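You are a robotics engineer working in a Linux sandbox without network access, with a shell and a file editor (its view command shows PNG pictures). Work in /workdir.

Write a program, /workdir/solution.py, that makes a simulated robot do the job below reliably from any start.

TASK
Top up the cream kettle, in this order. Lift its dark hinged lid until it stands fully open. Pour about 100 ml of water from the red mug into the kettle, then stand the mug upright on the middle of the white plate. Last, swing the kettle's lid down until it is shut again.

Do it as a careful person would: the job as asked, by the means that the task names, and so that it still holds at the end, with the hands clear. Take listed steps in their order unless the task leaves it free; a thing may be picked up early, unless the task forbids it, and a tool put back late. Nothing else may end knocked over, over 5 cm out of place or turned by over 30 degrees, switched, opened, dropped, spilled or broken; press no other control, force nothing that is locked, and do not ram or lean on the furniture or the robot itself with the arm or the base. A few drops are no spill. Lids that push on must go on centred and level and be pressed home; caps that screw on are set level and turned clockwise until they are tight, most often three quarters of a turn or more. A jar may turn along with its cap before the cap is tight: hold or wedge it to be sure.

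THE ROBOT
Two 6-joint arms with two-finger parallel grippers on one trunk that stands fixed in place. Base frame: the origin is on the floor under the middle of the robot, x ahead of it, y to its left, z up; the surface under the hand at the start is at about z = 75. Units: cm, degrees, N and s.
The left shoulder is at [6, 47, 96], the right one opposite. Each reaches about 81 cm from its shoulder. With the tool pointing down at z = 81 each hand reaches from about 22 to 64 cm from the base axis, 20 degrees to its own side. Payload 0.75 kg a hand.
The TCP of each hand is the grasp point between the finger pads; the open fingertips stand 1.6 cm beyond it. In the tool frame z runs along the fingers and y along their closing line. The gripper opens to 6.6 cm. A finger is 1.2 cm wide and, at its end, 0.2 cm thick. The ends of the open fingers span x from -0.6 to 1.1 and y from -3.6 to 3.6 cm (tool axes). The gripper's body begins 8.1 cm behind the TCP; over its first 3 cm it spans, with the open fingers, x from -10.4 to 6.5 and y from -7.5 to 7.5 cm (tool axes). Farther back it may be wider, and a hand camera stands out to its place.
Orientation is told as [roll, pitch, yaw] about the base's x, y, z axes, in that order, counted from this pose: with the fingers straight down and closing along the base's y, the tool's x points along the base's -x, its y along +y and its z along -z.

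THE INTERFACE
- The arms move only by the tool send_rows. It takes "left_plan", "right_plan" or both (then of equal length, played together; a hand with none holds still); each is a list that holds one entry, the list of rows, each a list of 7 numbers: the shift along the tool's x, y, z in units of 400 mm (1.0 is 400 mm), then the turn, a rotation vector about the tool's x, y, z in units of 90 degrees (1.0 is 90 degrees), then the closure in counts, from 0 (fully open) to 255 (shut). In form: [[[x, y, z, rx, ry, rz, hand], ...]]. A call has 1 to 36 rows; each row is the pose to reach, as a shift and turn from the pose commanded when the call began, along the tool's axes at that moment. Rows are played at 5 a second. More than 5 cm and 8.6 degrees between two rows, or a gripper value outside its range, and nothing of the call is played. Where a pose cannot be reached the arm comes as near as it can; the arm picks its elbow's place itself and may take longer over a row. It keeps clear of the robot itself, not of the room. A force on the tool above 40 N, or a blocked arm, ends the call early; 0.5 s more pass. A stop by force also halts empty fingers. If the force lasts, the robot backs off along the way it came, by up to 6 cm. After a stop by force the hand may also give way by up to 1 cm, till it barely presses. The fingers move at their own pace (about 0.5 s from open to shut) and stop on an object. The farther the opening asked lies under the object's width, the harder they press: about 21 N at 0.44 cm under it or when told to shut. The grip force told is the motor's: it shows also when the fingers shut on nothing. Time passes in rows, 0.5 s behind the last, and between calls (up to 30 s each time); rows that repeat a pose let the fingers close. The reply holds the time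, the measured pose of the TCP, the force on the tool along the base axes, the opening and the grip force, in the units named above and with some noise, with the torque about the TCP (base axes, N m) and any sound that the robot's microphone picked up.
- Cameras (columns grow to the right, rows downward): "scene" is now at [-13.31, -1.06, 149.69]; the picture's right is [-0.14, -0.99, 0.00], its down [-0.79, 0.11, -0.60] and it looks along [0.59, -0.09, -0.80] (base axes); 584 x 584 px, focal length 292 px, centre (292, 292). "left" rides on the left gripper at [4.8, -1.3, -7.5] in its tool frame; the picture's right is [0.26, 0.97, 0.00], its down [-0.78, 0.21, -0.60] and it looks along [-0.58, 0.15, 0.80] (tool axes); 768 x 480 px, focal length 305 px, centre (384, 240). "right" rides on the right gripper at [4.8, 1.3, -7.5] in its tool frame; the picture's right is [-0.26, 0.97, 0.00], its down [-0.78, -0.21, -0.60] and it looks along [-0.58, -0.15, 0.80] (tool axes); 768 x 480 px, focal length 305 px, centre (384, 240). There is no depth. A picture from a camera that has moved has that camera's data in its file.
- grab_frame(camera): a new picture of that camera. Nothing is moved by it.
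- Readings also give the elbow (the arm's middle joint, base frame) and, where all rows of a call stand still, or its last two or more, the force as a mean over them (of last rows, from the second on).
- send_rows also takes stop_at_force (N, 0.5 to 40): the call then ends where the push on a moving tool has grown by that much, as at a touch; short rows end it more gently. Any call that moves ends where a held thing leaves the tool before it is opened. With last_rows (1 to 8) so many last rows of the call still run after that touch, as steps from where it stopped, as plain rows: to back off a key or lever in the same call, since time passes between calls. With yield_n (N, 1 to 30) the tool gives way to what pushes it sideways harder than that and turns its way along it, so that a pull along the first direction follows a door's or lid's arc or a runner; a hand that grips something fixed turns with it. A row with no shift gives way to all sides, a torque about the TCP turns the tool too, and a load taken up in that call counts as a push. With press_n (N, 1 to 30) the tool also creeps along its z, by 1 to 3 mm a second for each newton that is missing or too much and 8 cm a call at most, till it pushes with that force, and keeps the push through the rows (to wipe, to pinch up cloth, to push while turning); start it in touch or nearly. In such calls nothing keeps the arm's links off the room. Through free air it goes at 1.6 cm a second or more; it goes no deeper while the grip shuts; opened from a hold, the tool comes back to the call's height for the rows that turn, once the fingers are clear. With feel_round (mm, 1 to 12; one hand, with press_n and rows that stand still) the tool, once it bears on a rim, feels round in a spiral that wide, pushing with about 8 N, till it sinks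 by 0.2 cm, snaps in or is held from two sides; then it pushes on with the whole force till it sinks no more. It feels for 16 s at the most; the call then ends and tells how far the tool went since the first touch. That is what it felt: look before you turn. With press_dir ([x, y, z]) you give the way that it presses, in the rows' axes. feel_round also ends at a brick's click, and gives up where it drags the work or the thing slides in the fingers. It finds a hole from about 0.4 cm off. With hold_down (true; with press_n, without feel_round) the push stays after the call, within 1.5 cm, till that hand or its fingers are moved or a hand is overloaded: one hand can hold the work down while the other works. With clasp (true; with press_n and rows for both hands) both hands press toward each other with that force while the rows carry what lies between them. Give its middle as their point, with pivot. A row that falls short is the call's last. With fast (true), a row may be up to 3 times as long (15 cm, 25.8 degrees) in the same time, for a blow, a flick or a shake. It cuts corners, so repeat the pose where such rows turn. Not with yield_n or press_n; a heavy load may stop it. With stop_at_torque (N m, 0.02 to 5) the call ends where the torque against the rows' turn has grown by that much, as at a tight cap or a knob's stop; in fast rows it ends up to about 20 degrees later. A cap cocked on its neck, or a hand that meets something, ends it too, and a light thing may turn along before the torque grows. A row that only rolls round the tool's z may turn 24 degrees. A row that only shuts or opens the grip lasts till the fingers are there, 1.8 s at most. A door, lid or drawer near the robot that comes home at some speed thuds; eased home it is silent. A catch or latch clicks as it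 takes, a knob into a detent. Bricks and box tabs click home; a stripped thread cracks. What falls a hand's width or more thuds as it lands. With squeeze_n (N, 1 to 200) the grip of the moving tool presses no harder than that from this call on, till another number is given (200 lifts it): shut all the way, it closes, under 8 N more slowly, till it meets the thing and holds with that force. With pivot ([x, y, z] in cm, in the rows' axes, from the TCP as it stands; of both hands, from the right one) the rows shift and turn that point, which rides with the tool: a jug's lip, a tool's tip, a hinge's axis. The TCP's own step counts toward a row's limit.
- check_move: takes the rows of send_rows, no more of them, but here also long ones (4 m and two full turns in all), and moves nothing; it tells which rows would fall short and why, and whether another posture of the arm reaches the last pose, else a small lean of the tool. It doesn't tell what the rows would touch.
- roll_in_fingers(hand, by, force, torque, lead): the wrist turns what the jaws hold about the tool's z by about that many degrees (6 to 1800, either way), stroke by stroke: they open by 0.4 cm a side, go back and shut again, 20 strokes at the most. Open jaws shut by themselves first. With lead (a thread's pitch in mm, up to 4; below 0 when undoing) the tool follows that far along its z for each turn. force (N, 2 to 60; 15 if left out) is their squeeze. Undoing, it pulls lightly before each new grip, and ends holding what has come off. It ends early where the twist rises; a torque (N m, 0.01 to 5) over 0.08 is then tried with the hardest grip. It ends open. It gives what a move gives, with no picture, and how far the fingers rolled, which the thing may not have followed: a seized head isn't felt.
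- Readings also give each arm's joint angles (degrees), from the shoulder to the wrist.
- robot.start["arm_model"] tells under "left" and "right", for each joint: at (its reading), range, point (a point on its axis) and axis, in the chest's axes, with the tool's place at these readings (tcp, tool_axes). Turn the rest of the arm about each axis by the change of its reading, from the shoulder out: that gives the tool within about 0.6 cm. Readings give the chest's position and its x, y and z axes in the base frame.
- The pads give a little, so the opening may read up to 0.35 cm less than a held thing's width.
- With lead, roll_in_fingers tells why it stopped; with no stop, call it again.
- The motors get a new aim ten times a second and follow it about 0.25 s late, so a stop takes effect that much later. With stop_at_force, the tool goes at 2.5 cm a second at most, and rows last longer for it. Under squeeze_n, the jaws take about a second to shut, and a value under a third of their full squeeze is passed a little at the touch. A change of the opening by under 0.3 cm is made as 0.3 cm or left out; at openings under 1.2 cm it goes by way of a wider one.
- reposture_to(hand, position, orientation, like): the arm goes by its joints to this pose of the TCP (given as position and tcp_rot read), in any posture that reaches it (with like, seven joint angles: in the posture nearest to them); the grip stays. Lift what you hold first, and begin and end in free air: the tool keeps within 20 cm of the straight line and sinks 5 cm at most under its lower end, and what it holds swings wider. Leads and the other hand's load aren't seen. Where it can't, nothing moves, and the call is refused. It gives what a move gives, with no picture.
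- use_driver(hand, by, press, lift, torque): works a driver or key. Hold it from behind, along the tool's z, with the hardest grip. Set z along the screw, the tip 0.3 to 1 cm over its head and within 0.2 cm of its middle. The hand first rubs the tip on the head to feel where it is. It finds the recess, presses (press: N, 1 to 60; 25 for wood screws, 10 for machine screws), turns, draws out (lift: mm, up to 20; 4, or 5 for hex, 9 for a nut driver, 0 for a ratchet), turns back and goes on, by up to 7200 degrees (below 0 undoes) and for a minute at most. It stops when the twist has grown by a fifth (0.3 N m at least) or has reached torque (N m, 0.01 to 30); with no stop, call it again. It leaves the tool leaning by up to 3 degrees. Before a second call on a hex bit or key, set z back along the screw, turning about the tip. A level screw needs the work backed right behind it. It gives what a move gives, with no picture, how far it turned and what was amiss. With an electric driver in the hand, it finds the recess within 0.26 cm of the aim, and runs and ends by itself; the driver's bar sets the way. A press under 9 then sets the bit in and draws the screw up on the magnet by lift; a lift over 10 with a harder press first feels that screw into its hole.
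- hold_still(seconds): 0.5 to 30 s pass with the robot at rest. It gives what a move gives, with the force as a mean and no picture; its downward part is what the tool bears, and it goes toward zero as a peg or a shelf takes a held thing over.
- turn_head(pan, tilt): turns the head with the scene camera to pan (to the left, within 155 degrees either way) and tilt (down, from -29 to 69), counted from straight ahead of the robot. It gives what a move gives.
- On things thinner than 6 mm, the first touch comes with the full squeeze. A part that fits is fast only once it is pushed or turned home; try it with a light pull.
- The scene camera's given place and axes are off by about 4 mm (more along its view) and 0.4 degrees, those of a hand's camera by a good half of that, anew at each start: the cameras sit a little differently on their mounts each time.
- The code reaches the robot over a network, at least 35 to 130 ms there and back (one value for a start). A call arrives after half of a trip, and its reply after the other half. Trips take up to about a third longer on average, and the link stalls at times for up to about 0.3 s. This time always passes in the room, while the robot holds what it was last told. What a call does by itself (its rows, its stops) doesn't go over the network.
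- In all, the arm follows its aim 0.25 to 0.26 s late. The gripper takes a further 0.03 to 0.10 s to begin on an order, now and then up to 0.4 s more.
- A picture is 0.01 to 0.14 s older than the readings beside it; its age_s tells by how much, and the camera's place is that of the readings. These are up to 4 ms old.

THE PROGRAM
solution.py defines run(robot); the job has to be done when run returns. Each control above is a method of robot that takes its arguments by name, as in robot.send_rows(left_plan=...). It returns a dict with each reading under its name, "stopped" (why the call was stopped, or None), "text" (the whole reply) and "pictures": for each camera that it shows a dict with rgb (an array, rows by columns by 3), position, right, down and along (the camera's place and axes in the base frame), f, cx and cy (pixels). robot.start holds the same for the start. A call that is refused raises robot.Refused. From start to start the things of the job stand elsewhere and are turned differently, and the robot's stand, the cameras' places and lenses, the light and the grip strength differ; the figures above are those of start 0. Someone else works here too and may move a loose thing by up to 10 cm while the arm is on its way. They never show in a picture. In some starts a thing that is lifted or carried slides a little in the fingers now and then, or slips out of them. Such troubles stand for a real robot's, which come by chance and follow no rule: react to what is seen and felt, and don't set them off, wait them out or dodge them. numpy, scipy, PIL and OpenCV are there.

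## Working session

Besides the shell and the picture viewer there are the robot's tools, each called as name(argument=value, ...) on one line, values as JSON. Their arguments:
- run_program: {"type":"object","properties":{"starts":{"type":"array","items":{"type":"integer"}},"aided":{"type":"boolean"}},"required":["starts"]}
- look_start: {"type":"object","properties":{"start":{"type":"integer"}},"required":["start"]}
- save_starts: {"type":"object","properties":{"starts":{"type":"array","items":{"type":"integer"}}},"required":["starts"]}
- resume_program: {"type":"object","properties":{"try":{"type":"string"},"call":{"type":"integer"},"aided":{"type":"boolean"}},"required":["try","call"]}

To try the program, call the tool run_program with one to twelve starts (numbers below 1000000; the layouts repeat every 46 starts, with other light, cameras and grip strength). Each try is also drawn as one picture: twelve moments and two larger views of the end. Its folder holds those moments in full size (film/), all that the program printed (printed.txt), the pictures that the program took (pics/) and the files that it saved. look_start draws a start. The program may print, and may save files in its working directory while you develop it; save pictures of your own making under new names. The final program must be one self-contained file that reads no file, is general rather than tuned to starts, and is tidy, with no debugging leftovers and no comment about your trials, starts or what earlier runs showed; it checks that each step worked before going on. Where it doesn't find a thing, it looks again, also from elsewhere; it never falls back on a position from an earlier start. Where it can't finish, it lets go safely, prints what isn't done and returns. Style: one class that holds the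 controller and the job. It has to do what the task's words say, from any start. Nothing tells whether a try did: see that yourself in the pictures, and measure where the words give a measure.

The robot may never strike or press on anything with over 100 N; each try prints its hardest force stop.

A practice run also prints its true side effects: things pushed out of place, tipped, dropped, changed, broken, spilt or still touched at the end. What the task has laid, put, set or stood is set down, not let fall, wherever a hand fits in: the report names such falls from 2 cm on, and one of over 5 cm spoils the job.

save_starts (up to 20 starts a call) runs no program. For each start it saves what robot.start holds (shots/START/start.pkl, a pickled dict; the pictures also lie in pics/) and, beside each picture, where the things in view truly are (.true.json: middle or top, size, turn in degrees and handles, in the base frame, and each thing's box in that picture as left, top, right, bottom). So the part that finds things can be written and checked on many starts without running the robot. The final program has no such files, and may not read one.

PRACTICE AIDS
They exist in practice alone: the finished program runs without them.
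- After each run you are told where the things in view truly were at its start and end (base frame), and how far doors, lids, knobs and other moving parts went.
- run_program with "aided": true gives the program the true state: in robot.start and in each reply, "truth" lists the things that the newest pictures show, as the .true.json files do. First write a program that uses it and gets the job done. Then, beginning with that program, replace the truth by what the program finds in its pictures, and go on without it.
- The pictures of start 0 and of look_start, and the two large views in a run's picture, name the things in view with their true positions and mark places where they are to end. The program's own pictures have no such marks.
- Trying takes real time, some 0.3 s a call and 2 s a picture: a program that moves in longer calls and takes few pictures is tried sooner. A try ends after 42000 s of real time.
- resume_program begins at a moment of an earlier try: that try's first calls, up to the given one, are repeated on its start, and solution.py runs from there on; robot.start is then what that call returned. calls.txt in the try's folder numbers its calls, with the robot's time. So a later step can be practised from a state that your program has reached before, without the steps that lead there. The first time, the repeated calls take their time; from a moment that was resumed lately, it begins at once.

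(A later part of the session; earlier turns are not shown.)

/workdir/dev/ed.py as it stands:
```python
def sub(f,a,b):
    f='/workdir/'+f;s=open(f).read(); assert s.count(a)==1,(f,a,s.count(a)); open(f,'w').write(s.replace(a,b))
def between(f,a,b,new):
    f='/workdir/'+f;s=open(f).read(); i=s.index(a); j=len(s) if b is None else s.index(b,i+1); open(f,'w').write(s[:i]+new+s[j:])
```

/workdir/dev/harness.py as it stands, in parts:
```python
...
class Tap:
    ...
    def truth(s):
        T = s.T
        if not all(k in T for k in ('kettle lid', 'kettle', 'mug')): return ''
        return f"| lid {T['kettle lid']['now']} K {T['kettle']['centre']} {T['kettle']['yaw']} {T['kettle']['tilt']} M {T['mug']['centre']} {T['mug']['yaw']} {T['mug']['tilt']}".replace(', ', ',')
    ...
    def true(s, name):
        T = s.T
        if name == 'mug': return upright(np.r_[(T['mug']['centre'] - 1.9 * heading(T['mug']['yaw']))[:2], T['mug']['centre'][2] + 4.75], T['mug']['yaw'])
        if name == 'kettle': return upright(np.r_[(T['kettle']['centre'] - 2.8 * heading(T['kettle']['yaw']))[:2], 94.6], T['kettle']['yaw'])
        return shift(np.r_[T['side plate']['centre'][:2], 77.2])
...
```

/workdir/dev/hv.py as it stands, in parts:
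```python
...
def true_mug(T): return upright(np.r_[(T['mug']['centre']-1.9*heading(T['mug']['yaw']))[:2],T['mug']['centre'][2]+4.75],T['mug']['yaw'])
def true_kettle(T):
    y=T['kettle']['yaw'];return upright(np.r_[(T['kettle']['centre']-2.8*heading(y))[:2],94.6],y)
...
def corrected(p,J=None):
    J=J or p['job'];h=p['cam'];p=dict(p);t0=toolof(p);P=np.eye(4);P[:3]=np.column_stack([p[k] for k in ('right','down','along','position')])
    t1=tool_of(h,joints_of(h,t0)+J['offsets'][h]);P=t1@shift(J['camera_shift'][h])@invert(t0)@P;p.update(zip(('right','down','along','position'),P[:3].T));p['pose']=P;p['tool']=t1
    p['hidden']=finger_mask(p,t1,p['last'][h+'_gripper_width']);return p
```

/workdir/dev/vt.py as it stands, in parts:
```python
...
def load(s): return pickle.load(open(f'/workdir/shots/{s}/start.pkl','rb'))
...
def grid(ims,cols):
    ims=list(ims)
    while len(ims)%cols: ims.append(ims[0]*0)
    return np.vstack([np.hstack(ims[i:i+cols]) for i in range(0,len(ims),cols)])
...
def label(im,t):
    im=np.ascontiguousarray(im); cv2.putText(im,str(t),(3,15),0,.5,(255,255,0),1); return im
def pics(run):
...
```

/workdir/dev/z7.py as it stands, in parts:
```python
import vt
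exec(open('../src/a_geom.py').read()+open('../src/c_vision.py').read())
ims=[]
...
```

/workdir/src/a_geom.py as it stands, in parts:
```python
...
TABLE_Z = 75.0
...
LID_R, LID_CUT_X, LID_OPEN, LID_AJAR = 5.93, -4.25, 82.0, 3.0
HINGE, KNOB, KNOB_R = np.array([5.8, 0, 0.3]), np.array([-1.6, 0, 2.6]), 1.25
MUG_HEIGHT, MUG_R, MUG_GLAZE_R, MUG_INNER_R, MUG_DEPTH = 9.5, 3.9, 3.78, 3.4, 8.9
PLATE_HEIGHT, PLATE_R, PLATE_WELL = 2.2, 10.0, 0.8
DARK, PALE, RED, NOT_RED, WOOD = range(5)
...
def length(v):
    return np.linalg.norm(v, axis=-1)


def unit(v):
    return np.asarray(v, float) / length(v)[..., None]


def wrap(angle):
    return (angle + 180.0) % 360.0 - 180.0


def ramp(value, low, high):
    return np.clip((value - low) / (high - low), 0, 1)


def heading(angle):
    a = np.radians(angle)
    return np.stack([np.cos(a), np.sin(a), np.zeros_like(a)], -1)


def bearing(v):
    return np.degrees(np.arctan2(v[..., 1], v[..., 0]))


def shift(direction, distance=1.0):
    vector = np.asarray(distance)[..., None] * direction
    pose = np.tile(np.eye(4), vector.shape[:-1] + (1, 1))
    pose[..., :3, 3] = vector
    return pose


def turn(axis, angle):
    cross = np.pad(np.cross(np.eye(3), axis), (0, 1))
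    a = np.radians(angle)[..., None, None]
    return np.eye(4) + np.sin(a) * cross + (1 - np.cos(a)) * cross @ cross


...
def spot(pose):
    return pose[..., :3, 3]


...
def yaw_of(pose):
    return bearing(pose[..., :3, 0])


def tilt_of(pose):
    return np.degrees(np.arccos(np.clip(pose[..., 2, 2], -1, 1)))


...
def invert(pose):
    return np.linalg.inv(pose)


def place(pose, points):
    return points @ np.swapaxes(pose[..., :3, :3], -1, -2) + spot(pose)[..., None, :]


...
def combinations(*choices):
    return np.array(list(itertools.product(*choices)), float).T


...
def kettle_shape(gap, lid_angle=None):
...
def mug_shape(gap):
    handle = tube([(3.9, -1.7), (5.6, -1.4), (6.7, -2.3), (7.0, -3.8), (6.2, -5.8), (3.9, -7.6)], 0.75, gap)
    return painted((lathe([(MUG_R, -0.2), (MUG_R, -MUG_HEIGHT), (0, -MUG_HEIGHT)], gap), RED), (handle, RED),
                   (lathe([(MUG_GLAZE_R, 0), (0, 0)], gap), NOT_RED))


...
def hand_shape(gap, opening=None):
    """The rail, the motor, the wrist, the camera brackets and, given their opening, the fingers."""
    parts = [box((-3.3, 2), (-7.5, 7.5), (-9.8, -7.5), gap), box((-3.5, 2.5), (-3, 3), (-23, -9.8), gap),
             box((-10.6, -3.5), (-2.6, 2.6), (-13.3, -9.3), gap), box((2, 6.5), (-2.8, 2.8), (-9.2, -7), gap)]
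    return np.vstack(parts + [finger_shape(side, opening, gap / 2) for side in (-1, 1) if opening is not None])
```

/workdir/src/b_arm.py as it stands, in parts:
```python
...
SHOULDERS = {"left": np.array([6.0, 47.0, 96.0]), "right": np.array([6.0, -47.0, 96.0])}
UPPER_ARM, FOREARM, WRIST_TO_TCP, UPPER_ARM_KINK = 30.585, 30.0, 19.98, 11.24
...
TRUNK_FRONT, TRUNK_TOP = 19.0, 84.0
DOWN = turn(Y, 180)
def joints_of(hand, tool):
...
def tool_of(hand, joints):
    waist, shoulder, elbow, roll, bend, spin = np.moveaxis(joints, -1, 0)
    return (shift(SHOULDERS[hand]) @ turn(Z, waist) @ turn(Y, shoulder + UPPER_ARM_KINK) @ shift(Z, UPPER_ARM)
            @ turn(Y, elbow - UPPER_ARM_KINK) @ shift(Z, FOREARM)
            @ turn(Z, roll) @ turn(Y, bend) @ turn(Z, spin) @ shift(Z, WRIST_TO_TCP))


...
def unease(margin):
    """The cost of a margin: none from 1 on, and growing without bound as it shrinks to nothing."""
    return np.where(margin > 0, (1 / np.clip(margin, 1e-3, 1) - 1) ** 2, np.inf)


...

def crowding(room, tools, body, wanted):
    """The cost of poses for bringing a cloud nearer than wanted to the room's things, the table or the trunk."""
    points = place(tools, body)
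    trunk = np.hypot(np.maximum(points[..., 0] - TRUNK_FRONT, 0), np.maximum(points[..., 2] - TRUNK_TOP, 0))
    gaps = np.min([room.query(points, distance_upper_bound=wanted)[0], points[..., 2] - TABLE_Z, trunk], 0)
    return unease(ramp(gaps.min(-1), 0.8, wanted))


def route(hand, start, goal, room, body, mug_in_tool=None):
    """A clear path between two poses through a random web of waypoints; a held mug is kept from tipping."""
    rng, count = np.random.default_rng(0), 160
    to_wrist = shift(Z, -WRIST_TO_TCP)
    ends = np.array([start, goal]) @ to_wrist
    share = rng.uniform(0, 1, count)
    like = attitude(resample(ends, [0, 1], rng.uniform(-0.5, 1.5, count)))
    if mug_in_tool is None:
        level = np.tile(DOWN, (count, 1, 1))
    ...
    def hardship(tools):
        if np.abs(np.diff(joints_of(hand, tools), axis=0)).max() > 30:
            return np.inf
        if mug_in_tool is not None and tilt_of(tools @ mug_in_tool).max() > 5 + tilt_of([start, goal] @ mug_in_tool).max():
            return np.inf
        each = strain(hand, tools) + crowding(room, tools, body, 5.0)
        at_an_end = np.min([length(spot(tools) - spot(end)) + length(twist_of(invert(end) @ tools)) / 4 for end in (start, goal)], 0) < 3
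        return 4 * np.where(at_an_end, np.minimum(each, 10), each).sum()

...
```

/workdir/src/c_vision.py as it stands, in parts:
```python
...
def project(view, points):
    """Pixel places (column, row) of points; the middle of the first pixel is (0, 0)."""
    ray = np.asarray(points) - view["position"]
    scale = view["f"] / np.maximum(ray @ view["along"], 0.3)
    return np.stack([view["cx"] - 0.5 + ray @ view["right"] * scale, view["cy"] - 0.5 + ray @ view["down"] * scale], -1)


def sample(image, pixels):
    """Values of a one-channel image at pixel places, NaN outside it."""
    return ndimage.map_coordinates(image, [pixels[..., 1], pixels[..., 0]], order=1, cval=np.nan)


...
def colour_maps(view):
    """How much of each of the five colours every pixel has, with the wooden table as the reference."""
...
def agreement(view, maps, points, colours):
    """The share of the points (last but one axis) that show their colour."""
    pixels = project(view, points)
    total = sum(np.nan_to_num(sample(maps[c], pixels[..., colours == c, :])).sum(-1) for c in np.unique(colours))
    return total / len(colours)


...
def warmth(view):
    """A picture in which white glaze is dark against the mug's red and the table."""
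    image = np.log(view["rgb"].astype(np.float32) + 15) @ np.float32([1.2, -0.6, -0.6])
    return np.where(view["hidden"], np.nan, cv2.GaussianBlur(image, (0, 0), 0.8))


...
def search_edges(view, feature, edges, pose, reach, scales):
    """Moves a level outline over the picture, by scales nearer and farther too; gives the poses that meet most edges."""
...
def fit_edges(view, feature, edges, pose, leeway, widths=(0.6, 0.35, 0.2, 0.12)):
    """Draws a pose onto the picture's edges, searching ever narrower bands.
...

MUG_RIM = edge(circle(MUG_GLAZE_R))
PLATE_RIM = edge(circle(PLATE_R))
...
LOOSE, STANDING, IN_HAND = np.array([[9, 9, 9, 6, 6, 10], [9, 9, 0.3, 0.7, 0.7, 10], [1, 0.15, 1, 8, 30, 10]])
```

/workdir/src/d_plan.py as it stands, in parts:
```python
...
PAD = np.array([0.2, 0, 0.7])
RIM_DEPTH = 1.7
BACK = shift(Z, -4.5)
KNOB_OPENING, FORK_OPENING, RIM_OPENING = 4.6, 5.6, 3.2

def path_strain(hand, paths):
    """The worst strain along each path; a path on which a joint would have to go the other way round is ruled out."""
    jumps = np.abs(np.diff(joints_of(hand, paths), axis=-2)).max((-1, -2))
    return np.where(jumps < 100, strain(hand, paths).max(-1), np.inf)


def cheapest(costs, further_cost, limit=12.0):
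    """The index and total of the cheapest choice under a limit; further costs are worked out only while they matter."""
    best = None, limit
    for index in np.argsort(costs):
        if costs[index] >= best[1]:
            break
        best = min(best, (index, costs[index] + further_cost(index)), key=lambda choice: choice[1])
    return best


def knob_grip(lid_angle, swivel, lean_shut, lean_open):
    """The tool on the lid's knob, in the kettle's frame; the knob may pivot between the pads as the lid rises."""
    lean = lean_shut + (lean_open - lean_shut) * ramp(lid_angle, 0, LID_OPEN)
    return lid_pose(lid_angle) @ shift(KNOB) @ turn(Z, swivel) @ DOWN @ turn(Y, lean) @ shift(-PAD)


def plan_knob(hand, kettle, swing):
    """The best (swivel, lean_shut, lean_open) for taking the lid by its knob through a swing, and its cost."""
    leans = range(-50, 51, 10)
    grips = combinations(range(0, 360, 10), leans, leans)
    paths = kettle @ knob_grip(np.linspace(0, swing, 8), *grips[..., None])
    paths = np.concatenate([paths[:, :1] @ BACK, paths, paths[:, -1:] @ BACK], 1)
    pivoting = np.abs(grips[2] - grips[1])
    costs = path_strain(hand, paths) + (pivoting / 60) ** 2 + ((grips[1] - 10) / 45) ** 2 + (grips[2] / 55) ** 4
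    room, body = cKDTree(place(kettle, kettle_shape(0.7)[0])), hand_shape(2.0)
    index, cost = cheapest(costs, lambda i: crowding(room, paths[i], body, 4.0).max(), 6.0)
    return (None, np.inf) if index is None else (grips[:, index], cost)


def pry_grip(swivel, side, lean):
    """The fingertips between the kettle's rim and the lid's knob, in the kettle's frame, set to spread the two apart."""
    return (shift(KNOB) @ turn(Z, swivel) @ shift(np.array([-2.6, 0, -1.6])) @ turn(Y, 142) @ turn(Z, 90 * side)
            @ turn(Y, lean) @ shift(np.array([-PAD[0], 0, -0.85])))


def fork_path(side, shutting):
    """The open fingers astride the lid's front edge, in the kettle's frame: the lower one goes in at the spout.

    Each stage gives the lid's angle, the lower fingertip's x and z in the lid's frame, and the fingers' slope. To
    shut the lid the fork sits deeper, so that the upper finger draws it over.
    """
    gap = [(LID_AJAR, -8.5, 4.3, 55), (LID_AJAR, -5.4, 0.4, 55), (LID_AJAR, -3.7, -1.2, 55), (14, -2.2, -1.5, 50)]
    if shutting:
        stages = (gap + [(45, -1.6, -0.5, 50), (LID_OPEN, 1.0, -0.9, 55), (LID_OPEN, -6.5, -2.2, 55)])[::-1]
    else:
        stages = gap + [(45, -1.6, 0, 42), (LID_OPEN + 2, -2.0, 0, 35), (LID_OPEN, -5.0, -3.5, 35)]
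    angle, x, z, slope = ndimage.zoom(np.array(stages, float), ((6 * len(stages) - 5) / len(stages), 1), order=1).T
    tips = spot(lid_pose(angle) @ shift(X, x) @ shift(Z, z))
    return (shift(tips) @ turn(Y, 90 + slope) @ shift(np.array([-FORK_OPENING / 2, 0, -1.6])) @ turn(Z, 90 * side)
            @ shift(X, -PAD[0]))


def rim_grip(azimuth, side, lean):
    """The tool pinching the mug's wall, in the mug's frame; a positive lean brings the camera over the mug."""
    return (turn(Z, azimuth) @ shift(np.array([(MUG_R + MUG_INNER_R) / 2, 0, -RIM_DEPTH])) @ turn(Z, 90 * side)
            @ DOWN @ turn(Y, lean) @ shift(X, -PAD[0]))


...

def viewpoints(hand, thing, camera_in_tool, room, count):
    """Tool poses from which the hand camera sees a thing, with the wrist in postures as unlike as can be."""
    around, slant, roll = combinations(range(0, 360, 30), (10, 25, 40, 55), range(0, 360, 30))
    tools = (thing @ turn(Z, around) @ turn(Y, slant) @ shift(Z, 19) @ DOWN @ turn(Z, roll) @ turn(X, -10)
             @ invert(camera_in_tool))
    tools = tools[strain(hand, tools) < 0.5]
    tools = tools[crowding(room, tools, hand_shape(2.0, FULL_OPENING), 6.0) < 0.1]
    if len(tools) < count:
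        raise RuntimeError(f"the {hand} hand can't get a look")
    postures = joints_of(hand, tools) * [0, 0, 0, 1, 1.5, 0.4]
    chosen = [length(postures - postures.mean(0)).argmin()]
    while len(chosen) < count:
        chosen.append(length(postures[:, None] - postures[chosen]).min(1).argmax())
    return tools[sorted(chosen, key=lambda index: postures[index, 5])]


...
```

```bash
cd /workdir/runs; for r in 018*; do echo $r; grep -E "^==|Error" $r/dev.txt | sed -E 's/ +/ /g' | cut -c1-200; done
```

```text
018_start14
== grip [ 0. -1. 20.] 0.4
== pry
== w2.0 g0 L-0.0 t0 xyz[-0. 0.1 0. ] tip[-4. 0. 1.] slope52 F[ 5. 7. -6.] 
== w4.7 g0 L9.1 t0 xyz[-0. 0.1 0.9] tip[-3.9 -0. 1.9] slope51 F[0. 5. 6.] 
== w2.0 g0 L2.9 t0 xyz[-0. 0.1 0.3] tip[-6.8 1.7 4.6] slope52 F[16. 18. -5.] 
== press [ 2.4 45. 10. ] -1.7 [ -27. 25. 72. -5. 74. -153.]
== w0.0 g26 L-0.0 t0 xyz[-0. 0.1 0. ] tip[-3. 2.6 1.3] slope-90 F[-0. -7. 21.] click
== w0.0 g26 L-0.0 t0 xyz[-0. 0.1 0. ] tip[-3. 2.6 5.5] slope-90 F[ 1. 1. -8.] 
018_start33
== grip [ 0. -1. 0.] 0.0
== pry
== w2.0 g0 L-0.0 t0 xyz[-0.1 0. 0. ] tip[-4.1 -0.1 0.6] slope52 F[ 6. 4. -3.] 
== w4.8 g0 L6.1 t0 xyz[-0.1 0. 0.6] tip[-4.3 0.2 1.7] slope52 F[ 0. -2. 0.] 
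== w2.0 g0 L2.9 t0 xyz[-0.1 0. 0.3] tip[-7.3 0. 4.4] slope53 F[ 2. -1. -10.] 
== press [ -2.4 240. 10. ] -1.9 [-39. 18. 82. 3. 70. 160.]
== w0.0 g26 L-0.0 t0 xyz[-0.1 0. 0. ] tip[-3.3 -2.3 1.1] slope-90 F[ 4. 3. 24.] click
== w0.0 g26 L-0.0 t0 xyz[-0.1 0. 0. ] tip[-3.3 -2.5 4.8] slope-90 F[ -1. -1. -10.] 
018_start4
== grip [-10. -1. 30.] 1.0
== pry
== w1.9 g0 L-0.0 t0 xyz[-0. 0. 0.] tip[-4.2 0.5 0.6] slope52 F[-3. -4. -6.] 
== w4.8 g0 L9.3 t0 xyz[0.1 0. 0.9] tip[-4.1 0.5 1.7] slope52 F[-3. -4. -1.] 
== w2.0 g0 L2.9 t0 xyz[-0. 0. 0.3] tip[-6.1 3.4 3.8] slope52 F[-2. -5. -6.] 
== press [ 2.4 90. 20. ] -1.2 [-30. 31. 64. 8. 66. 156.]
== w0.0 g17 L-0.0 t0 xyz[-0. 0. 0.] tip[-3.1 2.6 1.1] slope-90 F[ -6. -12. 18.] click
== w0.0 g17 L-0.0 t0 xyz[-0. 0. 0.] tip[-3.2 2.8 5.2] slope-90 F[ 3. 11. -10.] 
```

```bash
cd /workdir
cd dev; cat > q5.py <<'E'
from hv import *
ims=[]
for run in ('012_start20','012_start13','012_start7'):
    P=[q for q in vt.pics(run) if q['cam']!='scene' and 'viewpoints' not in q['tag']]
    J=P[7]['job']
    for q in P[:5]:
        p=corrected(q,J);f=warmth(p);M=true_mug(q['T'])
        M,sh=max((fit_edges(p,f,MUG_RIM,r,STANDING) for r in search_edges(p,f,MUG_RIM,M,5.,[1.])),key=lambda x:x[1])
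        c=spot(invert(M)@p['pose']);u,v=project(p,spot(M)).astype(int);r=85
        im=cv2.resize(np.pad(p['rgb'],((r,r),(r,r),(0,0)))[v:v+2*r,u:u+2*r],(300,300),interpolation=cv2.INTER_CUBIC)
        ims.append(vt.label(im,'%s r%.1f z%.1f'%(run[9:],np.hypot(*c[:2]),c[2])))
vt.out(vt.grid(ims,5))
E
python3 q5.py
```

```text
(no output)
```

View /workdir/v/a.png

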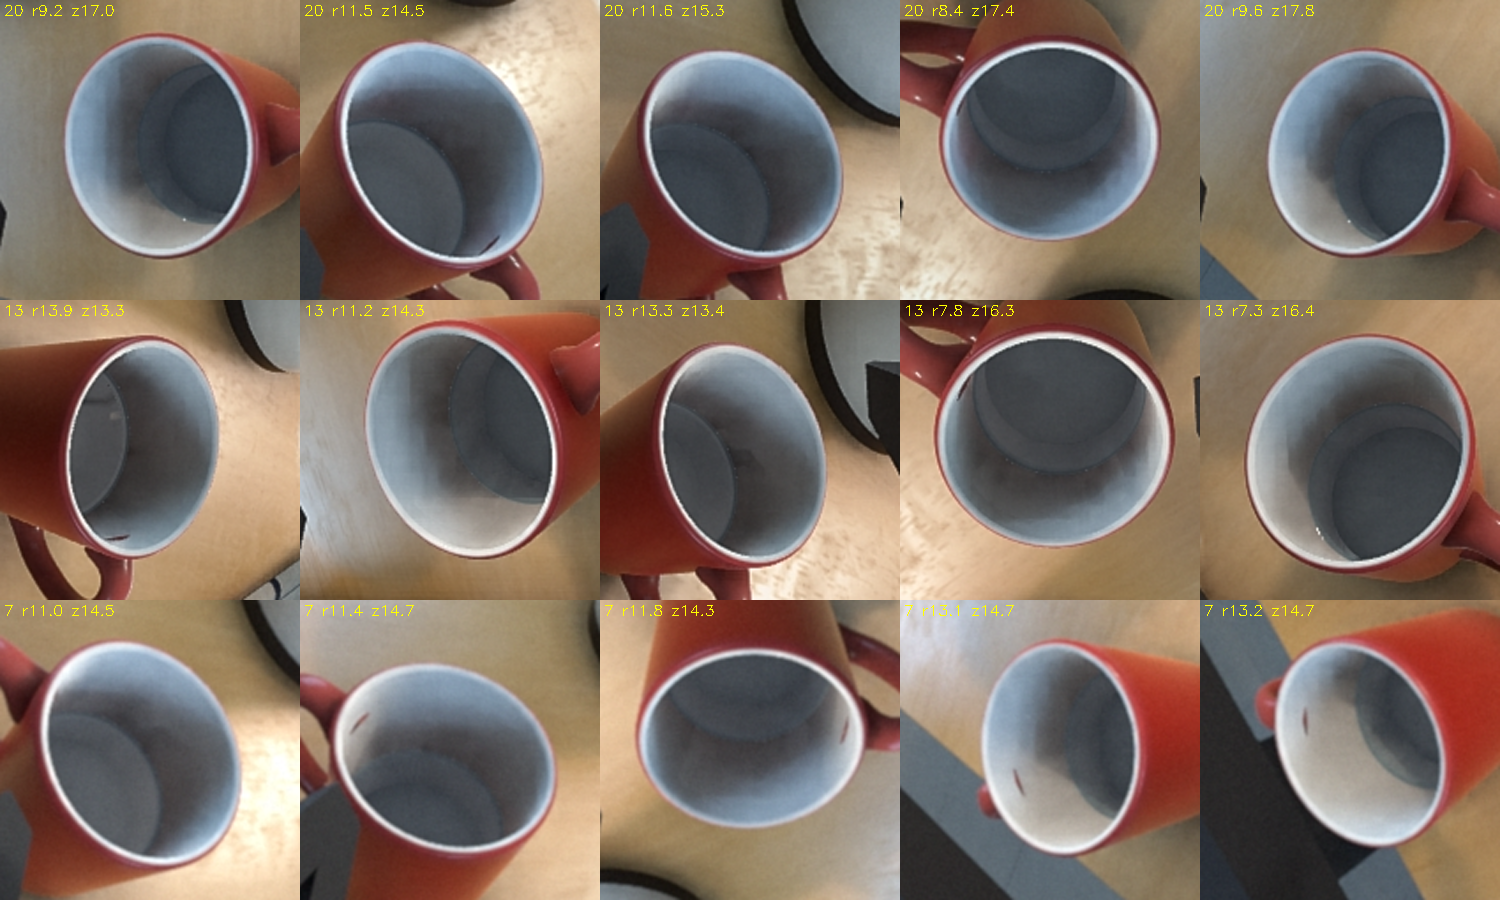

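```bash
cd /workdir/dev; cat > q6.py <<'E'
from hv import *
import pickle
D={}
for run in ('012_start20','012_start13','012_start7','011_start13','011_start20'):
    P=[q for q in vt.pics(run) if q['cam']!='scene' and 'viewpoints' not in q['tag']]
    J=P[7]['job'];D[run]=[]
    if 'offsets' not in J: continue
    for q in P[:5]:
        p=corrected(q,J);f=warmth(p);M=true_mug(q['T'])
        M,sh=max((fit_edges(p,f,MUG_RIM,r,STANDING) for r in search_edges(p,f,MUG_RIM,M,5.,[1.])),key=lambda x:x[1])
        D[run].append((p,M))
pickle.dump(D,open('/workdir/v/wv.pkl','wb'))
ims=[]
for run in list(D)[:3]:
  for p,M in D[run]:
    c=spot(invert(M)@p['pose']);R=3.45
    az=bearing(-c)+np.arange(-140,140,1.);d=np.arange(2,10,.04)
    W=R*heading(az)[None]-d[:,None,None]*Z
    px=project(p,place(M,W));im=np.dstack([np.nan_to_num(sample(p['rgb'][...,k].astype(float),px)) for k in range(3)])
    top=W+(c-W)*(-W[...,2:]/(c[2]-W[...,2:]));im[length(top)>3.4]=0
    im=np.clip(im*2,0,255).astype(np.uint8);im[::25,::20]=(255,255,0);ims.append(im)
vt.out(vt.grid(ims,5))
E
python3 q6.py
```

```text
(no output)
```

View /workdir/v/a.png

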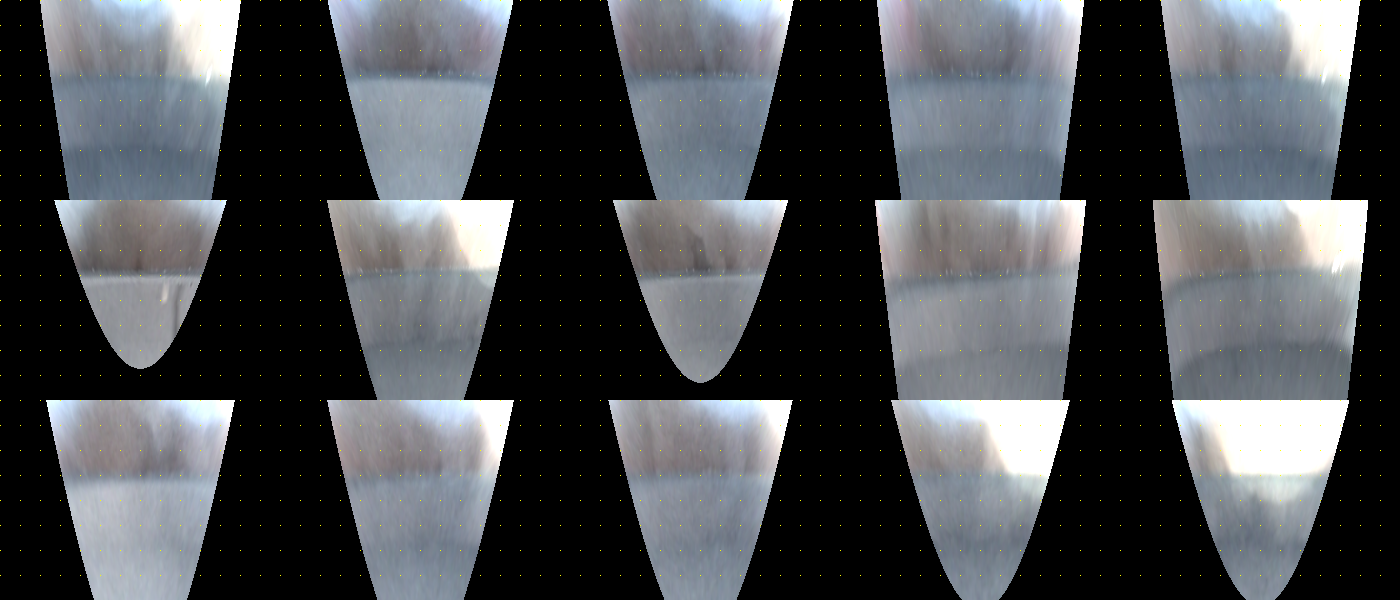

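```bash
cd /workdir/dev; cat > q7.py <<'E'
from hv import *
import pickle
D=pickle.load(open('/workdir/v/wv.pkl','rb'))
def prof(p,M,R=3.45,w=(1,-.5,-.5)):
    c=spot(invert(M)@p['pose'])
    az=bearing(-c)+np.arange(-45,45,1.);d=np.arange(2,10,.02)
    W=R*heading(az)[None]-d[:,None,None]*Z
    f=sample(np.log(p['rgb']+8.)@np.array(w),project(p,place(M,W)))
    g=ndimage.gaussian_filter1d(f,5,0,order=1,mode='nearest');g=g-ndimage.gaussian_filter1d(g,20,0,mode='nearest')
    g=-np.median(ndimage.uniform_filter1d(g,10,1),1)*1000
    i=g.argmax();o=g[np.abs(d-d[i])>.5]
    return d[i],g[i],o.max()
for run in D:
  for name in ('st','loose'):
    o=[]
    for p,M in D[run]:
        if name=='loose': M,_=fit_edges(p,warmth(p),MUG_RIM,M,np.array([9,9,9,30,30,10]),(.2,.12,.12))
        c=spot(invert(M)@p['pose'])
        o.append('s%2.0f t%.1f '%(np.degrees(np.arccos(unit(c)[2])),tilt_of(M))+'%.2f (%.1f/%.1f)'%prof(p,M))
    print(run,name.ljust(5),' | '.join(o))
E
python3 q7.py
```

```text
012_start20 st    s29 t0.2 4.94 (3.0/0.8) | s38 t0.2 4.80 (4.8/0.4) | s37 t0.3 4.86 (4.1/0.4) | s26 t0.2 4.92 (3.0/0.4) | s28 t0.2 4.94 (2.6/0.7)
012_start20 loose s30 t1.4 4.76 (3.1/0.8) | s38 t0.6 4.88 (4.7/0.4) | s36 t1.7 5.12 (3.9/0.5) | s24 t1.5 5.18 (2.8/0.3) | s29 t1.2 4.76 (2.8/0.7)
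012_start13 st    s46 t0.2 4.78 (5.2/3.3) | s38 t0.3 4.74 (4.5/0.6) | s45 t0.4 4.76 (4.6/1.4) | s26 t0.1 4.88 (3.4/0.3) | s24 t0.1 4.78 (3.4/0.8)
012_start13 loose s46 t0.6 4.76 (5.3/3.2) | s39 t1.5 4.58 (4.7/0.5) | s44 t1.4 4.86 (4.5/0.9) | s25 t0.8 4.88 (3.6/0.4) | s25 t0.9 4.64 (3.5/0.8)
012_start7 st    s37 t0.4 4.88 (3.6/0.2) | s38 t0.2 4.90 (3.0/0.3) | s39 t0.2 4.88 (3.4/0.4) | s42 t0.2 4.88 (3.4/0.4) | s42 t0.2 4.94 (3.6/0.3)
012_start7 loose s37 t1.8 4.92 (3.1/0.3) | s37 t1.0 5.02 (2.9/0.3) | s39 t1.1 5.00 (3.4/0.4) | s41 t1.4 4.96 (2.9/0.4) | s42 t0.6 5.04 (3.6/0.3)
011_start13 st    s46 t0.2 4.76 (5.3/3.2) | s38 t0.3 4.72 (4.3/0.8) | s45 t0.4 4.80 (4.7/1.3) | s26 t0.2 4.90 (3.5/0.3) | s24 t0.1 4.74 (3.6/0.5)
011_start13 loose s46 t0.7 4.76 (5.2/3.2) | s39 t1.5 4.56 (4.5/0.7) | s44 t1.4 4.90 (4.6/1.2) | s25 t0.9 4.94 (3.6/0.3) | s25 t0.9 4.58 (3.6/0.6)
011_start20 st    s28 t0.2 4.94 (3.1/0.8) | s38 t0.2 4.78 (4.7/0.3) | s37 t0.3 4.94 (3.9/0.4) | s26 t0.2 4.92 (3.2/0.4) | s28 t0.2 4.94 (2.8/0.8)
011_start20 loose s29 t1.3 4.78 (3.2/0.8) | s38 t0.7 4.84 (4.6/0.3) | s36 t1.6 5.16 (3.6/0.3) | s25 t1.4 5.16 (3.0/0.4) | s29 t1.3 4.76 (3.0/0.8)
```

```bash
cd /workdir/dev; cat t4.py; cat e9.py; cat > t6.py <<'E'
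from hv import *
for s in range(36):
    T=vt.truth(s);K=true_kettle(T);o=[]
    for h in SHOULDERS:
        C=combinations(range(-25,26,5),(-1,1),range(-55,56,5))
        P=K@pry_grip(*C);P=np.stack([P@BACK,P],1)
        c=path_strain(h,P)+(C[0]/20)**2+(C[2]/35)**2;i=c.argmin()
        if c[i]<50: o.append(f'{h[0]} {C[:,i].astype(int)} {c[i]:.1f} el{joints_of(h,P[i,1])[2]:.0f}')
    d=spot(K)-SHOULDERS['left']
    if not o or ' 0.' not in o[0]: print(s,'d%.0f/%.0f rel%.0f'%(length(d),length(spot(K)-SHOULDERS['right']),wrap(yaw_of(K)-bearing(d))),*o)
E
python3 t6.py
```

```text
from hv import *
import pickle
def pouring(tilt, aim, lip, extra_height):
    slope = np.radians(np.maximum(tilt, 30))
    height = extra_height + np.maximum(4.0 / np.tan(slope) + 2.4 / np.sin(slope), 3.5)
    return (shift(X, -2.0+1.5*ramp(extra_height,4,8)) @ turn(Z, aim) @ shift(X, -1.5) @ shift(Z, height) @ turn(Y, tilt)
            @ shift(X, -MUG_R) @ turn(Z, -lip))
body=hand_shape(2,.5);m0=mug_shape(1.2)[0];m=m0[m0[:,0]<4]
room=cKDTree(kettle_shape(.7,82)[0]+[50,0,94.6]);lid=cKDTree(place(lid_pose(82),lid_shape(.7))+[50,0,94.6]);K0=shift(np.array([50,0,94.6]))
tilt=np.array([48,60,72,84.])
def crw(paths,mugs,m): return np.concatenate([crowding(room,K0@paths[i:i+100],body,3).max(-1)+crowding(lid,K0@mugs[i:i+100],m,2.5).max(-1) for i in range(0,len(paths),100)])
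C=combinations(range(0,360,10),range(-120,121,15),(-1,1),(-28,-14,0,12),(0,3,6,9,12))
aim,off,side,lean,ex=C[...,None]
mugs=pouring(tilt,aim,180+off,np.maximum(0,ex-np.array([3.5,1.8,.3,0])));paths=mugs@rim_grip(0*off,side,lean);cr=crw(paths,mugs,m)
pickle.dump((C,paths,cr),open('/tmp/t4.pkl','wb'))
for s in range(36):
    T=vt.truth(s);k=true_kettle(T);o=f"{s:2d} {length((spot(k)-SHOULDERS['left'])[:2]):.0f} {length((spot(k)-SHOULDERS['right'])[:2]):.0f} {wrap(yaw_of(k)-bearing(spot(k)-SHOULDERS['left'])):4.0f}"
    c=path_strain('left',k@paths)+cr+(C[1]/90)**2+(C[3]/45)**2+C[4]/6
    for mk in ((C[3]>=0)&(C[2]==-1),abs(C[3])<=14,abs(C[3])<=28):
        i=np.argmin(np.where(mk,c,np.inf));o+=' | '+(f'{c[i]:.1f} '+' '.join('%d'%v for v in C[:,i]) if c[i]<30 and mk[i] else '-')
    c=path_strain('right',k@paths)+cr+(C[1]/90)**2+(C[3]/45)**2+C[4]/6
    i=np.argmin(np.where(mk,c,np.inf));o+=' # '+(f'{c[i]:.1f} '+' '.join('%d'%v for v in C[:,i]) if c[i]<30 and mk[i] else '')
    print(o)
def body(j, tap):
    global RIM_DEPTH
    h = 'right'
    j.stand_aside('left'); j.stand_aside('right'); j.survey('kettle', 'mug', 'plate')
    j.calibrate(h, 'mug')
    rng = np.random.default_rng(int(abs(tap.start['right_position'][1]) * 100))
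    def ax(): return '%5.1f %5.1f w%.2f d%.1f' % (*np.degrees(np.arcsin(j.mug_in_tool[:2, 2])), j.width(h), -invert(j.mug_in_tool)[2, 3])
    for lean, depth in itertools.product((0, 12, -14, -28), (.9, 1.7)):
        RIM_DEPTH = depth
        m = j.things['mug']; C = combinations(range(50, 311, 7), (-1, 1)); G = rim_grip(C[0], C[1], lean)
        def tilted(az, off, t): return shift(Z, 4) @ turn(Z, az + 180 + off) @ shift(Z, -4) @ turn(Y, t) @ shift(Z, 4) @ turn(Z, -az - 180 - off)
        P = np.stack([m @ G, m @ shift(Z, 6) @ G] + [m @ tilted(C[0], off, t) @ G for off, t in ((70, 45), (0, 0), (-70, 45))], 1)
        c = path_strain(h, P) + crowding(j.room('kettle', 'plate'), P, hand_shape(2), 4).max(1) + rng.uniform(0, .5, len(G)); i = c.argmin()
        if c[i] > 20: continue
        j.pick_up(h, G[i]); m = j.things['mug']; o = f'== lean {lean:3d} depth {depth} az {C[0,i]:.0f} side {C[1,i]:2.0f} | ' + ax()
        for off in (70, -70):
            j.move(h, m @ tilted(C[0, i], off, np.array([0, 22, 45.])) @ G[i], .5); j.check_hold(); o += f' | {tap.T["mug"]["tilt"]} ' + ax()
        j.move(h, [m @ shift(Z, 4) @ G[i]], .5); j.check_hold(); tap.say(o + ' | ' + ax()); j.set_down(m); j.locate(h, 'mug')
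def run(robot): dev_run(robot, Dev, body)
2 d57/76 rel148 l [-20  -1  55] 3.5 el59 r [-5 -1 50] 2.6 el50
3 d59/74 rel-176 r [-20   1 -55] 3.7 el52
4 d59/89 rel107 l [-10  -1  30] 1.0 el60
5 d60/66 rel145 l [-20  -1  55] 3.6 el53 r [ 0 -1  5] 0.1 el55
7 d55/81 rel140 l [-15  -1  45] 2.2 el59
9 d52/79 rel141 l [-15  -1  40] 1.9 el62
10 d63/86 rel-146 l [25  1 55] 8.8 el45
12 d47/69 rel142 l [-10  -1  30] 1.1 el63 r [ 0 -1 10] 0.1 el56
13 d52/71 rel137 l [-10  -1  40] 1.6 el61 r [ 0 -1 20] 0.4 el54
18 d61/75 rel152 l [-25  -1  55] 14.5 el43 r [-5 -1 45] 2.0 el52
21 d67/73 rel135 l [-25  -1  55] 9.5 el45 r [-5 -1 30] 1.0 el53
29 d55/80 rel-127 l [10  1 35] 1.5 el56
30 d54/90 rel125 l [-10  -1  30] 1.1 el58
32 d42/92 rel-160 l [10  1 35] 1.3 el68
34 d54/85 rel-159 l [20  1 55] 3.6 el57
```

```bash
cd /workdir/dev; python3 - <<'E'
from ed import *
between('src/b_arm.py','def crowding','def route','''def crowding(hand, tools, room, body, wanted):
    """The cost of poses for bringing a cloud or the forearm nearer than wanted to the things, the table or the trunk."""
    points = place(tools, body)
    trunk = np.hypot(np.maximum(points[..., 0] - TRUNK_FRONT, 0), np.maximum(points[..., 2] - TRUNK_TOP, 0))
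    gaps = np.min([room.query(points, distance_upper_bound=wanted)[0], points[..., 2] - TABLE_Z, trunk], 0)
    straight = tool_of(hand, joints_of(hand, tools) * [1, 1, 1, 0, 0, 0])
    forearm = place(straight, np.outer(WRIST_TO_TCP + np.arange(0, FOREARM, 3), -Z))
    arm_gaps = room.query(forearm, distance_upper_bound=wanted + 3)[0] - 3
    return unease(ramp(np.minimum(gaps.min(-1), arm_gaps.min(-1)), 0.8, wanted))


''')
sub('src/b_arm.py','crowding(room, tools, body, 5.0)','crowding(hand, tools, room, body, 5.0)')
sub('src/d_plan.py','crowding(room, paths[i], body, 4.0)','crowding(hand, paths[i], room, body, 4.0)')
sub('src/d_plan.py','crowding(room, tools, hand_shape','crowding(hand, tools, room, hand_shape')
sub('src/d_plan.py','KNOB_OPENING, FORK_OPENING, RIM_OPENING = 4.6, 5.6, 3.2','PRY_OPENING, KNOB_OPENING, FORK_OPENING, RIM_OPENING = 2.0, 4.6, 5.6, 3.2')
between('src/d_plan.py','def plan_knob','def pry_grip','''def plan_knob(hand, kettle):
    """The cost of swinging the lid by its knob, and the best (swivel, lean_shut, lean_open) for it."""
    leans = range(-50, 51, 10)
    grips = combinations(range(0, 360, 10), leans, leans)
    paths = kettle @ knob_grip(np.linspace(0, LID_OPEN + 6, 8), *grips[..., None])
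    paths = np.concatenate([paths[:, :1] @ BACK, paths, paths[:, -1:] @ BACK], 1)
    pivoting = np.abs(grips[2] - grips[1])
    costs = path_strain(hand, paths) + (pivoting / 60) ** 2 + ((grips[1] - 10) / 45) ** 2 + (grips[2] / 55) ** 4
    room, body = cKDTree(place(kettle, kettle_shape(0.7)[0])), hand_shape(2.0)
    index, cost = cheapest(costs, lambda i: crowding(hand, paths[i], room, body, 4.0).max())
    return cost, grips[:, index]


''')
between('src/d_plan.py','def cheapest','def knob_grip','''def cheapest(costs, further_cost):
    """The index and total of the cheapest choice; further costs are worked out only while they can matter."""
    best = 0, np.inf
    for index in np.argsort(costs):
        if costs[index] >= min(best[1], TOO_COSTLY):
            break
        best = min(best, (index, costs[index] + further_cost(index)), key=lambda choice: choice[1])
    return best


''')
sub('src/d_plan.py','RIM_DEPTH = 1.7\n','RIM_DEPTH = 1.7\nTOO_COSTLY = 25.0\n')
sub('src/d_plan.py','def fork_path','''def plan_pry(hand, kettle):
    """The cost of prying the lid off its catch, and the best grip for it."""
    swivel, side, lean = combinations(range(-25, 26, 5), (-1, 1), range(-55, 56, 5))
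    grips = pry_grip(swivel, side, lean)
    costs = path_strain(hand, kettle @ np.stack([grips @ BACK, grips], 1)) + (swivel / 20) ** 2 + (lean / 35) ** 2
    return costs.min(), grips[costs.argmin()]


def plan_press(hand, kettle):
    """The cost of setting the shut fingertips on the lid beside its knob, and the best pose for it."""
    beside, swivel, lean = combinations((-2.4, 2.4), range(0, 360, 15), range(-40, 41, 10))
    touches = (shift(np.array([-3.0, 0, 1.0])) @ shift(Y, beside) @ turn(Z, swivel) @ DOWN @ turn(Y, lean)
               @ shift(np.array([-PAD[0], 0, -1.6])))
    paths = kettle @ np.stack([touches @ BACK, touches], 1)
    costs = (path_strain(hand, paths) + (lean / 30) ** 2 + ramp(joints_of(hand, paths[:, 1])[:, 2], 90, 50)
             + crowding(hand, paths[:, 1], cKDTree(place(kettle, KNOB[None])), hand_shape(1.0, 0), 2.0))
    return costs.min(), touches[costs.argmin()]


def fork_path''')
sub('src/d_plan.py','def rim_grip','''def plan_fork(hand, kettle, shutting):
    """The cost of swinging the lid with the open fingers, and the best path for it."""
    paths = np.array([fork_path(side, shutting) for side in (-1, 1)])
    costs = path_strain(hand, kettle @ paths) + 2.5
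    return costs.min(), paths[costs.argmin()]


def rim_grip''')
between('src/d_plan.py','def pouring','def viewpoints','''def rim_grips(hand, mug, room):
    """Grips all round a standing mug, and what each costs."""
    azimuth, side, lean = combinations(range(60, 301, 30), (-1, 1), (-28, -14, 0, 12))
    grips = rim_grip(azimuth, side, lean)
    paths = mug @ np.stack([shift(Z, 6) @ grips, grips], 1)
    return grips, path_strain(hand, paths) + crowding(hand, paths, room, hand_shape(2.0), 4.5).max(1) + (lean / 30) ** 2


def kept_at(tilt):
    """How much water stays in the mug at a tilt."""
    across = (np.arange(200) - 99.5) / 100 * MUG_INNER_R
    slope = np.radians(tilt)[..., None]
    depths = np.maximum(MUG_DEPTH + BRIM / np.cos(slope) - (MUG_INNER_R + across) * np.tan(slope), 0)
    return depths @ np.sqrt(MUG_INNER_R ** 2 - across ** 2) * MUG_INNER_R / 50


def tilt_keeping(volume):
    tilts = np.arange(89.0, -1, -1)
    return np.interp(volume, kept_at(tilts), tilts)


def pouring(hand, kettle, tilts, aim, lip, least_height, drawn_back):
    """The mug tipping toward a heading over the point of its rim at the azimuth lip, which stays over the kettle.

    At the first tilts, before water comes, it may be drawn back toward the shoulder.
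    """
    slope = np.radians(np.maximum(tilts, 30))
    height = np.maximum(4.0 / np.tan(slope) + 2.4 / np.sin(slope), least_height)
    return (shift(unit(SHOULDERS[hand] - spot(kettle)), drawn_back * ramp(tilts, tilts[0] + 17, tilts[0]))
            @ kettle @ shift(X, -2.0 + 1.5 * ramp(least_height, 7.5, 11.5)) @ turn(Z, aim) @ shift(X, -1.5)
            @ shift(Z, height) @ turn(Y, tilts) @ shift(X, -MUG_R) @ turn(Z, -lip))


def plan_pour(hand, kettle, mug, grip, tilts, room):
    """The cost of pouring from a mug with a grip, and the best (aim, lip, least_height, drawn_back) for it."""
    ways = combinations(range(0, 360, 10), range(75, 286, 15), (3.5, 6.5, 9.5, 12.5), (0, 6))
    askew = np.abs(wrap(ways[1] - bearing(-spot(grip))))
    ways, askew = ways[:, askew < 80], askew[askew < 80]
    paths = pouring(hand, kettle, tilts, *ways[..., None]) @ grip
    costs = (path_strain(hand, paths) + (askew / 90) ** 2 + (ways[2] - 3.5) / 4 + ways[3] / 20
             + np.abs(joints_of(hand, paths[:, 0]) - joints_of(hand, mug @ grip)).max(1) / 300)
    body = np.vstack([hand_shape(2.5, 0.5), place(invert(grip), mug_shape(1.6)[0])])
    index, cost = cheapest(costs, lambda i: crowding(hand, paths[i], room, body, 3.0).max())
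    return cost, ways[:, index]


''')
sub('src/d_plan.py','def viewpoints(hand, thing, camera_in_tool, room, count)','def viewpoints(hand, thing, camera_in_tool, room, slants, count)')
sub('src/d_plan.py','(10, 25, 40, 55), range','slants, range')
sub('src/a_geom.py','PLATE_HEIGHT, PLATE_R','BRIM = 0.1  # how high water stands over the lip before it runs\nPLATE_HEIGHT, PLATE_R')
sub('src/c_vision.py','MUG_RIM = edge','''def water_depth(view, mug):
    """How far under the rim the far inner wall of a standing mug turns from warm white to the water's blue."""
    depths = np.arange(1.0, MUG_DEPTH + 0.6, 0.02)
    far_side = bearing(-spot(invert(mug) @ view["pose"]))
    wall = MUG_INNER_R * heading(far_side + np.arange(-45, 45)) - depths[:, None, None] * Z
    tint = sample(np.log(view["rgb"] + 8.0) @ [1, -0.5, -0.5], project(view, place(mug, wall)))
    change = ndimage.gaussian_filter1d(np.nan_to_num(tint), 5, 0, order=1, mode="nearest")
    change -= ndimage.gaussian_filter1d(change, 20, 0, mode="nearest")
    return depths[np.median(ndimage.uniform_filter1d(change, 10, 1), 1).argmin()]


def bare_share(view, points):
    """The share of the points (last but one axis) at which a picture shows the bare table."""
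    return agreement(view, colour_maps(view), points, np.full(points.shape[-2], WOOD))


MUG_RIM = edge''')
E
cat > t7.py <<'E'
from hv import *
print(tilt_keeping(143),tilt_keeping(43))
for s in map(int,sys.argv[1:]) if sys.argv[1:] else range(36):
    T=vt.truth(s);K=true_kettle(T);d=spot(K)-SHOULDERS['left'];o=f'{s} d%.0f rel%.0f'%(length(d),wrap(yaw_of(K)-bearing(d)))
    T['mug']=[t for t in __import__('json').load(open(f'/workdir/shots/{s}/pics/000_scene.true.json'))['things']+[T['mug']] if t['name']=='mug' and t['size'][1]==7.8 or t is T['mug']][0]
    o+=' knob %.1f fork %.1f %.1f press %.1f'%(plan_knob('left',K)[0],plan_fork('left',K,0)[0],plan_fork('left',K,1)[0],plan_press('left',K)[0])
    room=cKDTree(place(K,kettle_shape(.8,82)[0]));M=true_mug(T);t0=time.time()
    tilts=np.array([30,47,58,69,80.])
    for h in SHOULDERS:
        G,c=rim_grips(h,M,room);i,cost=cheapest(c,lambda i:plan_pour(h,K,M,G[i],tilts,room)[0])
        o+=f' | {h[0]} pick {c.min():.1f} {c[i]:.1f} all {cost:.1f}'+(f' {plan_pour(h,K,M,G[i],tilts,room)[1]}' if cost<25 else '')
    print(o,'%.0fs'%(time.time()-t0),flush=True)
E
timeout 500 python3 t7.py 0 1 2 3 5 10 21
```

```text
56.730906724741686 75.83715159753541
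0 d49 rel99 knob 0.0 fork inf inf press 0.2 | l pick 0.2 0.5 all 1.4 [ 90.  150.    3.5   0. ] | r pick 0.0 0.9 all inf 5s
1 d53 rel12 knob inf fork 2.5 2.5 press 0.4 | l pick 1.8 1.9 all 2.1 [280.  225.    3.5   0. ] | r pick 0.0 0.9 all 19.2 [290.  195.    9.5   6. ] 2s
2 d57 rel148 knob 0.2 fork inf inf press 1.2 | l pick 0.2 0.2 all 3.2 [350.  105.   12.5   6. ] | r pick 0.0 inf all inf 7s
3 d59 rel-176 knob 0.4 fork inf inf press 1.7 | l pick inf inf all inf | r pick 0.0 5.2 all inf 1s
5 d60 rel145 knob 0.4 fork inf inf press 1.6 | l pick 0.9 0.9 all 4.4 [ 90.  210.   12.5   0. ] | r pick 0.0 0.9 all 1.5 [ 70.  255.    3.5   6. ] 4s
10 d63 rel-146 knob 0.8 fork inf inf press 1.9 | l pick 0.2 0.9 all 4.9 [20.  75.  12.5  6. ] | r pick 0.0 1.1 all inf 2s
21 d67 rel135 knob 1.2 fork inf inf press 2.6 | l pick 0.2 inf all inf | r pick 0.0 0.9 all inf 1s
```

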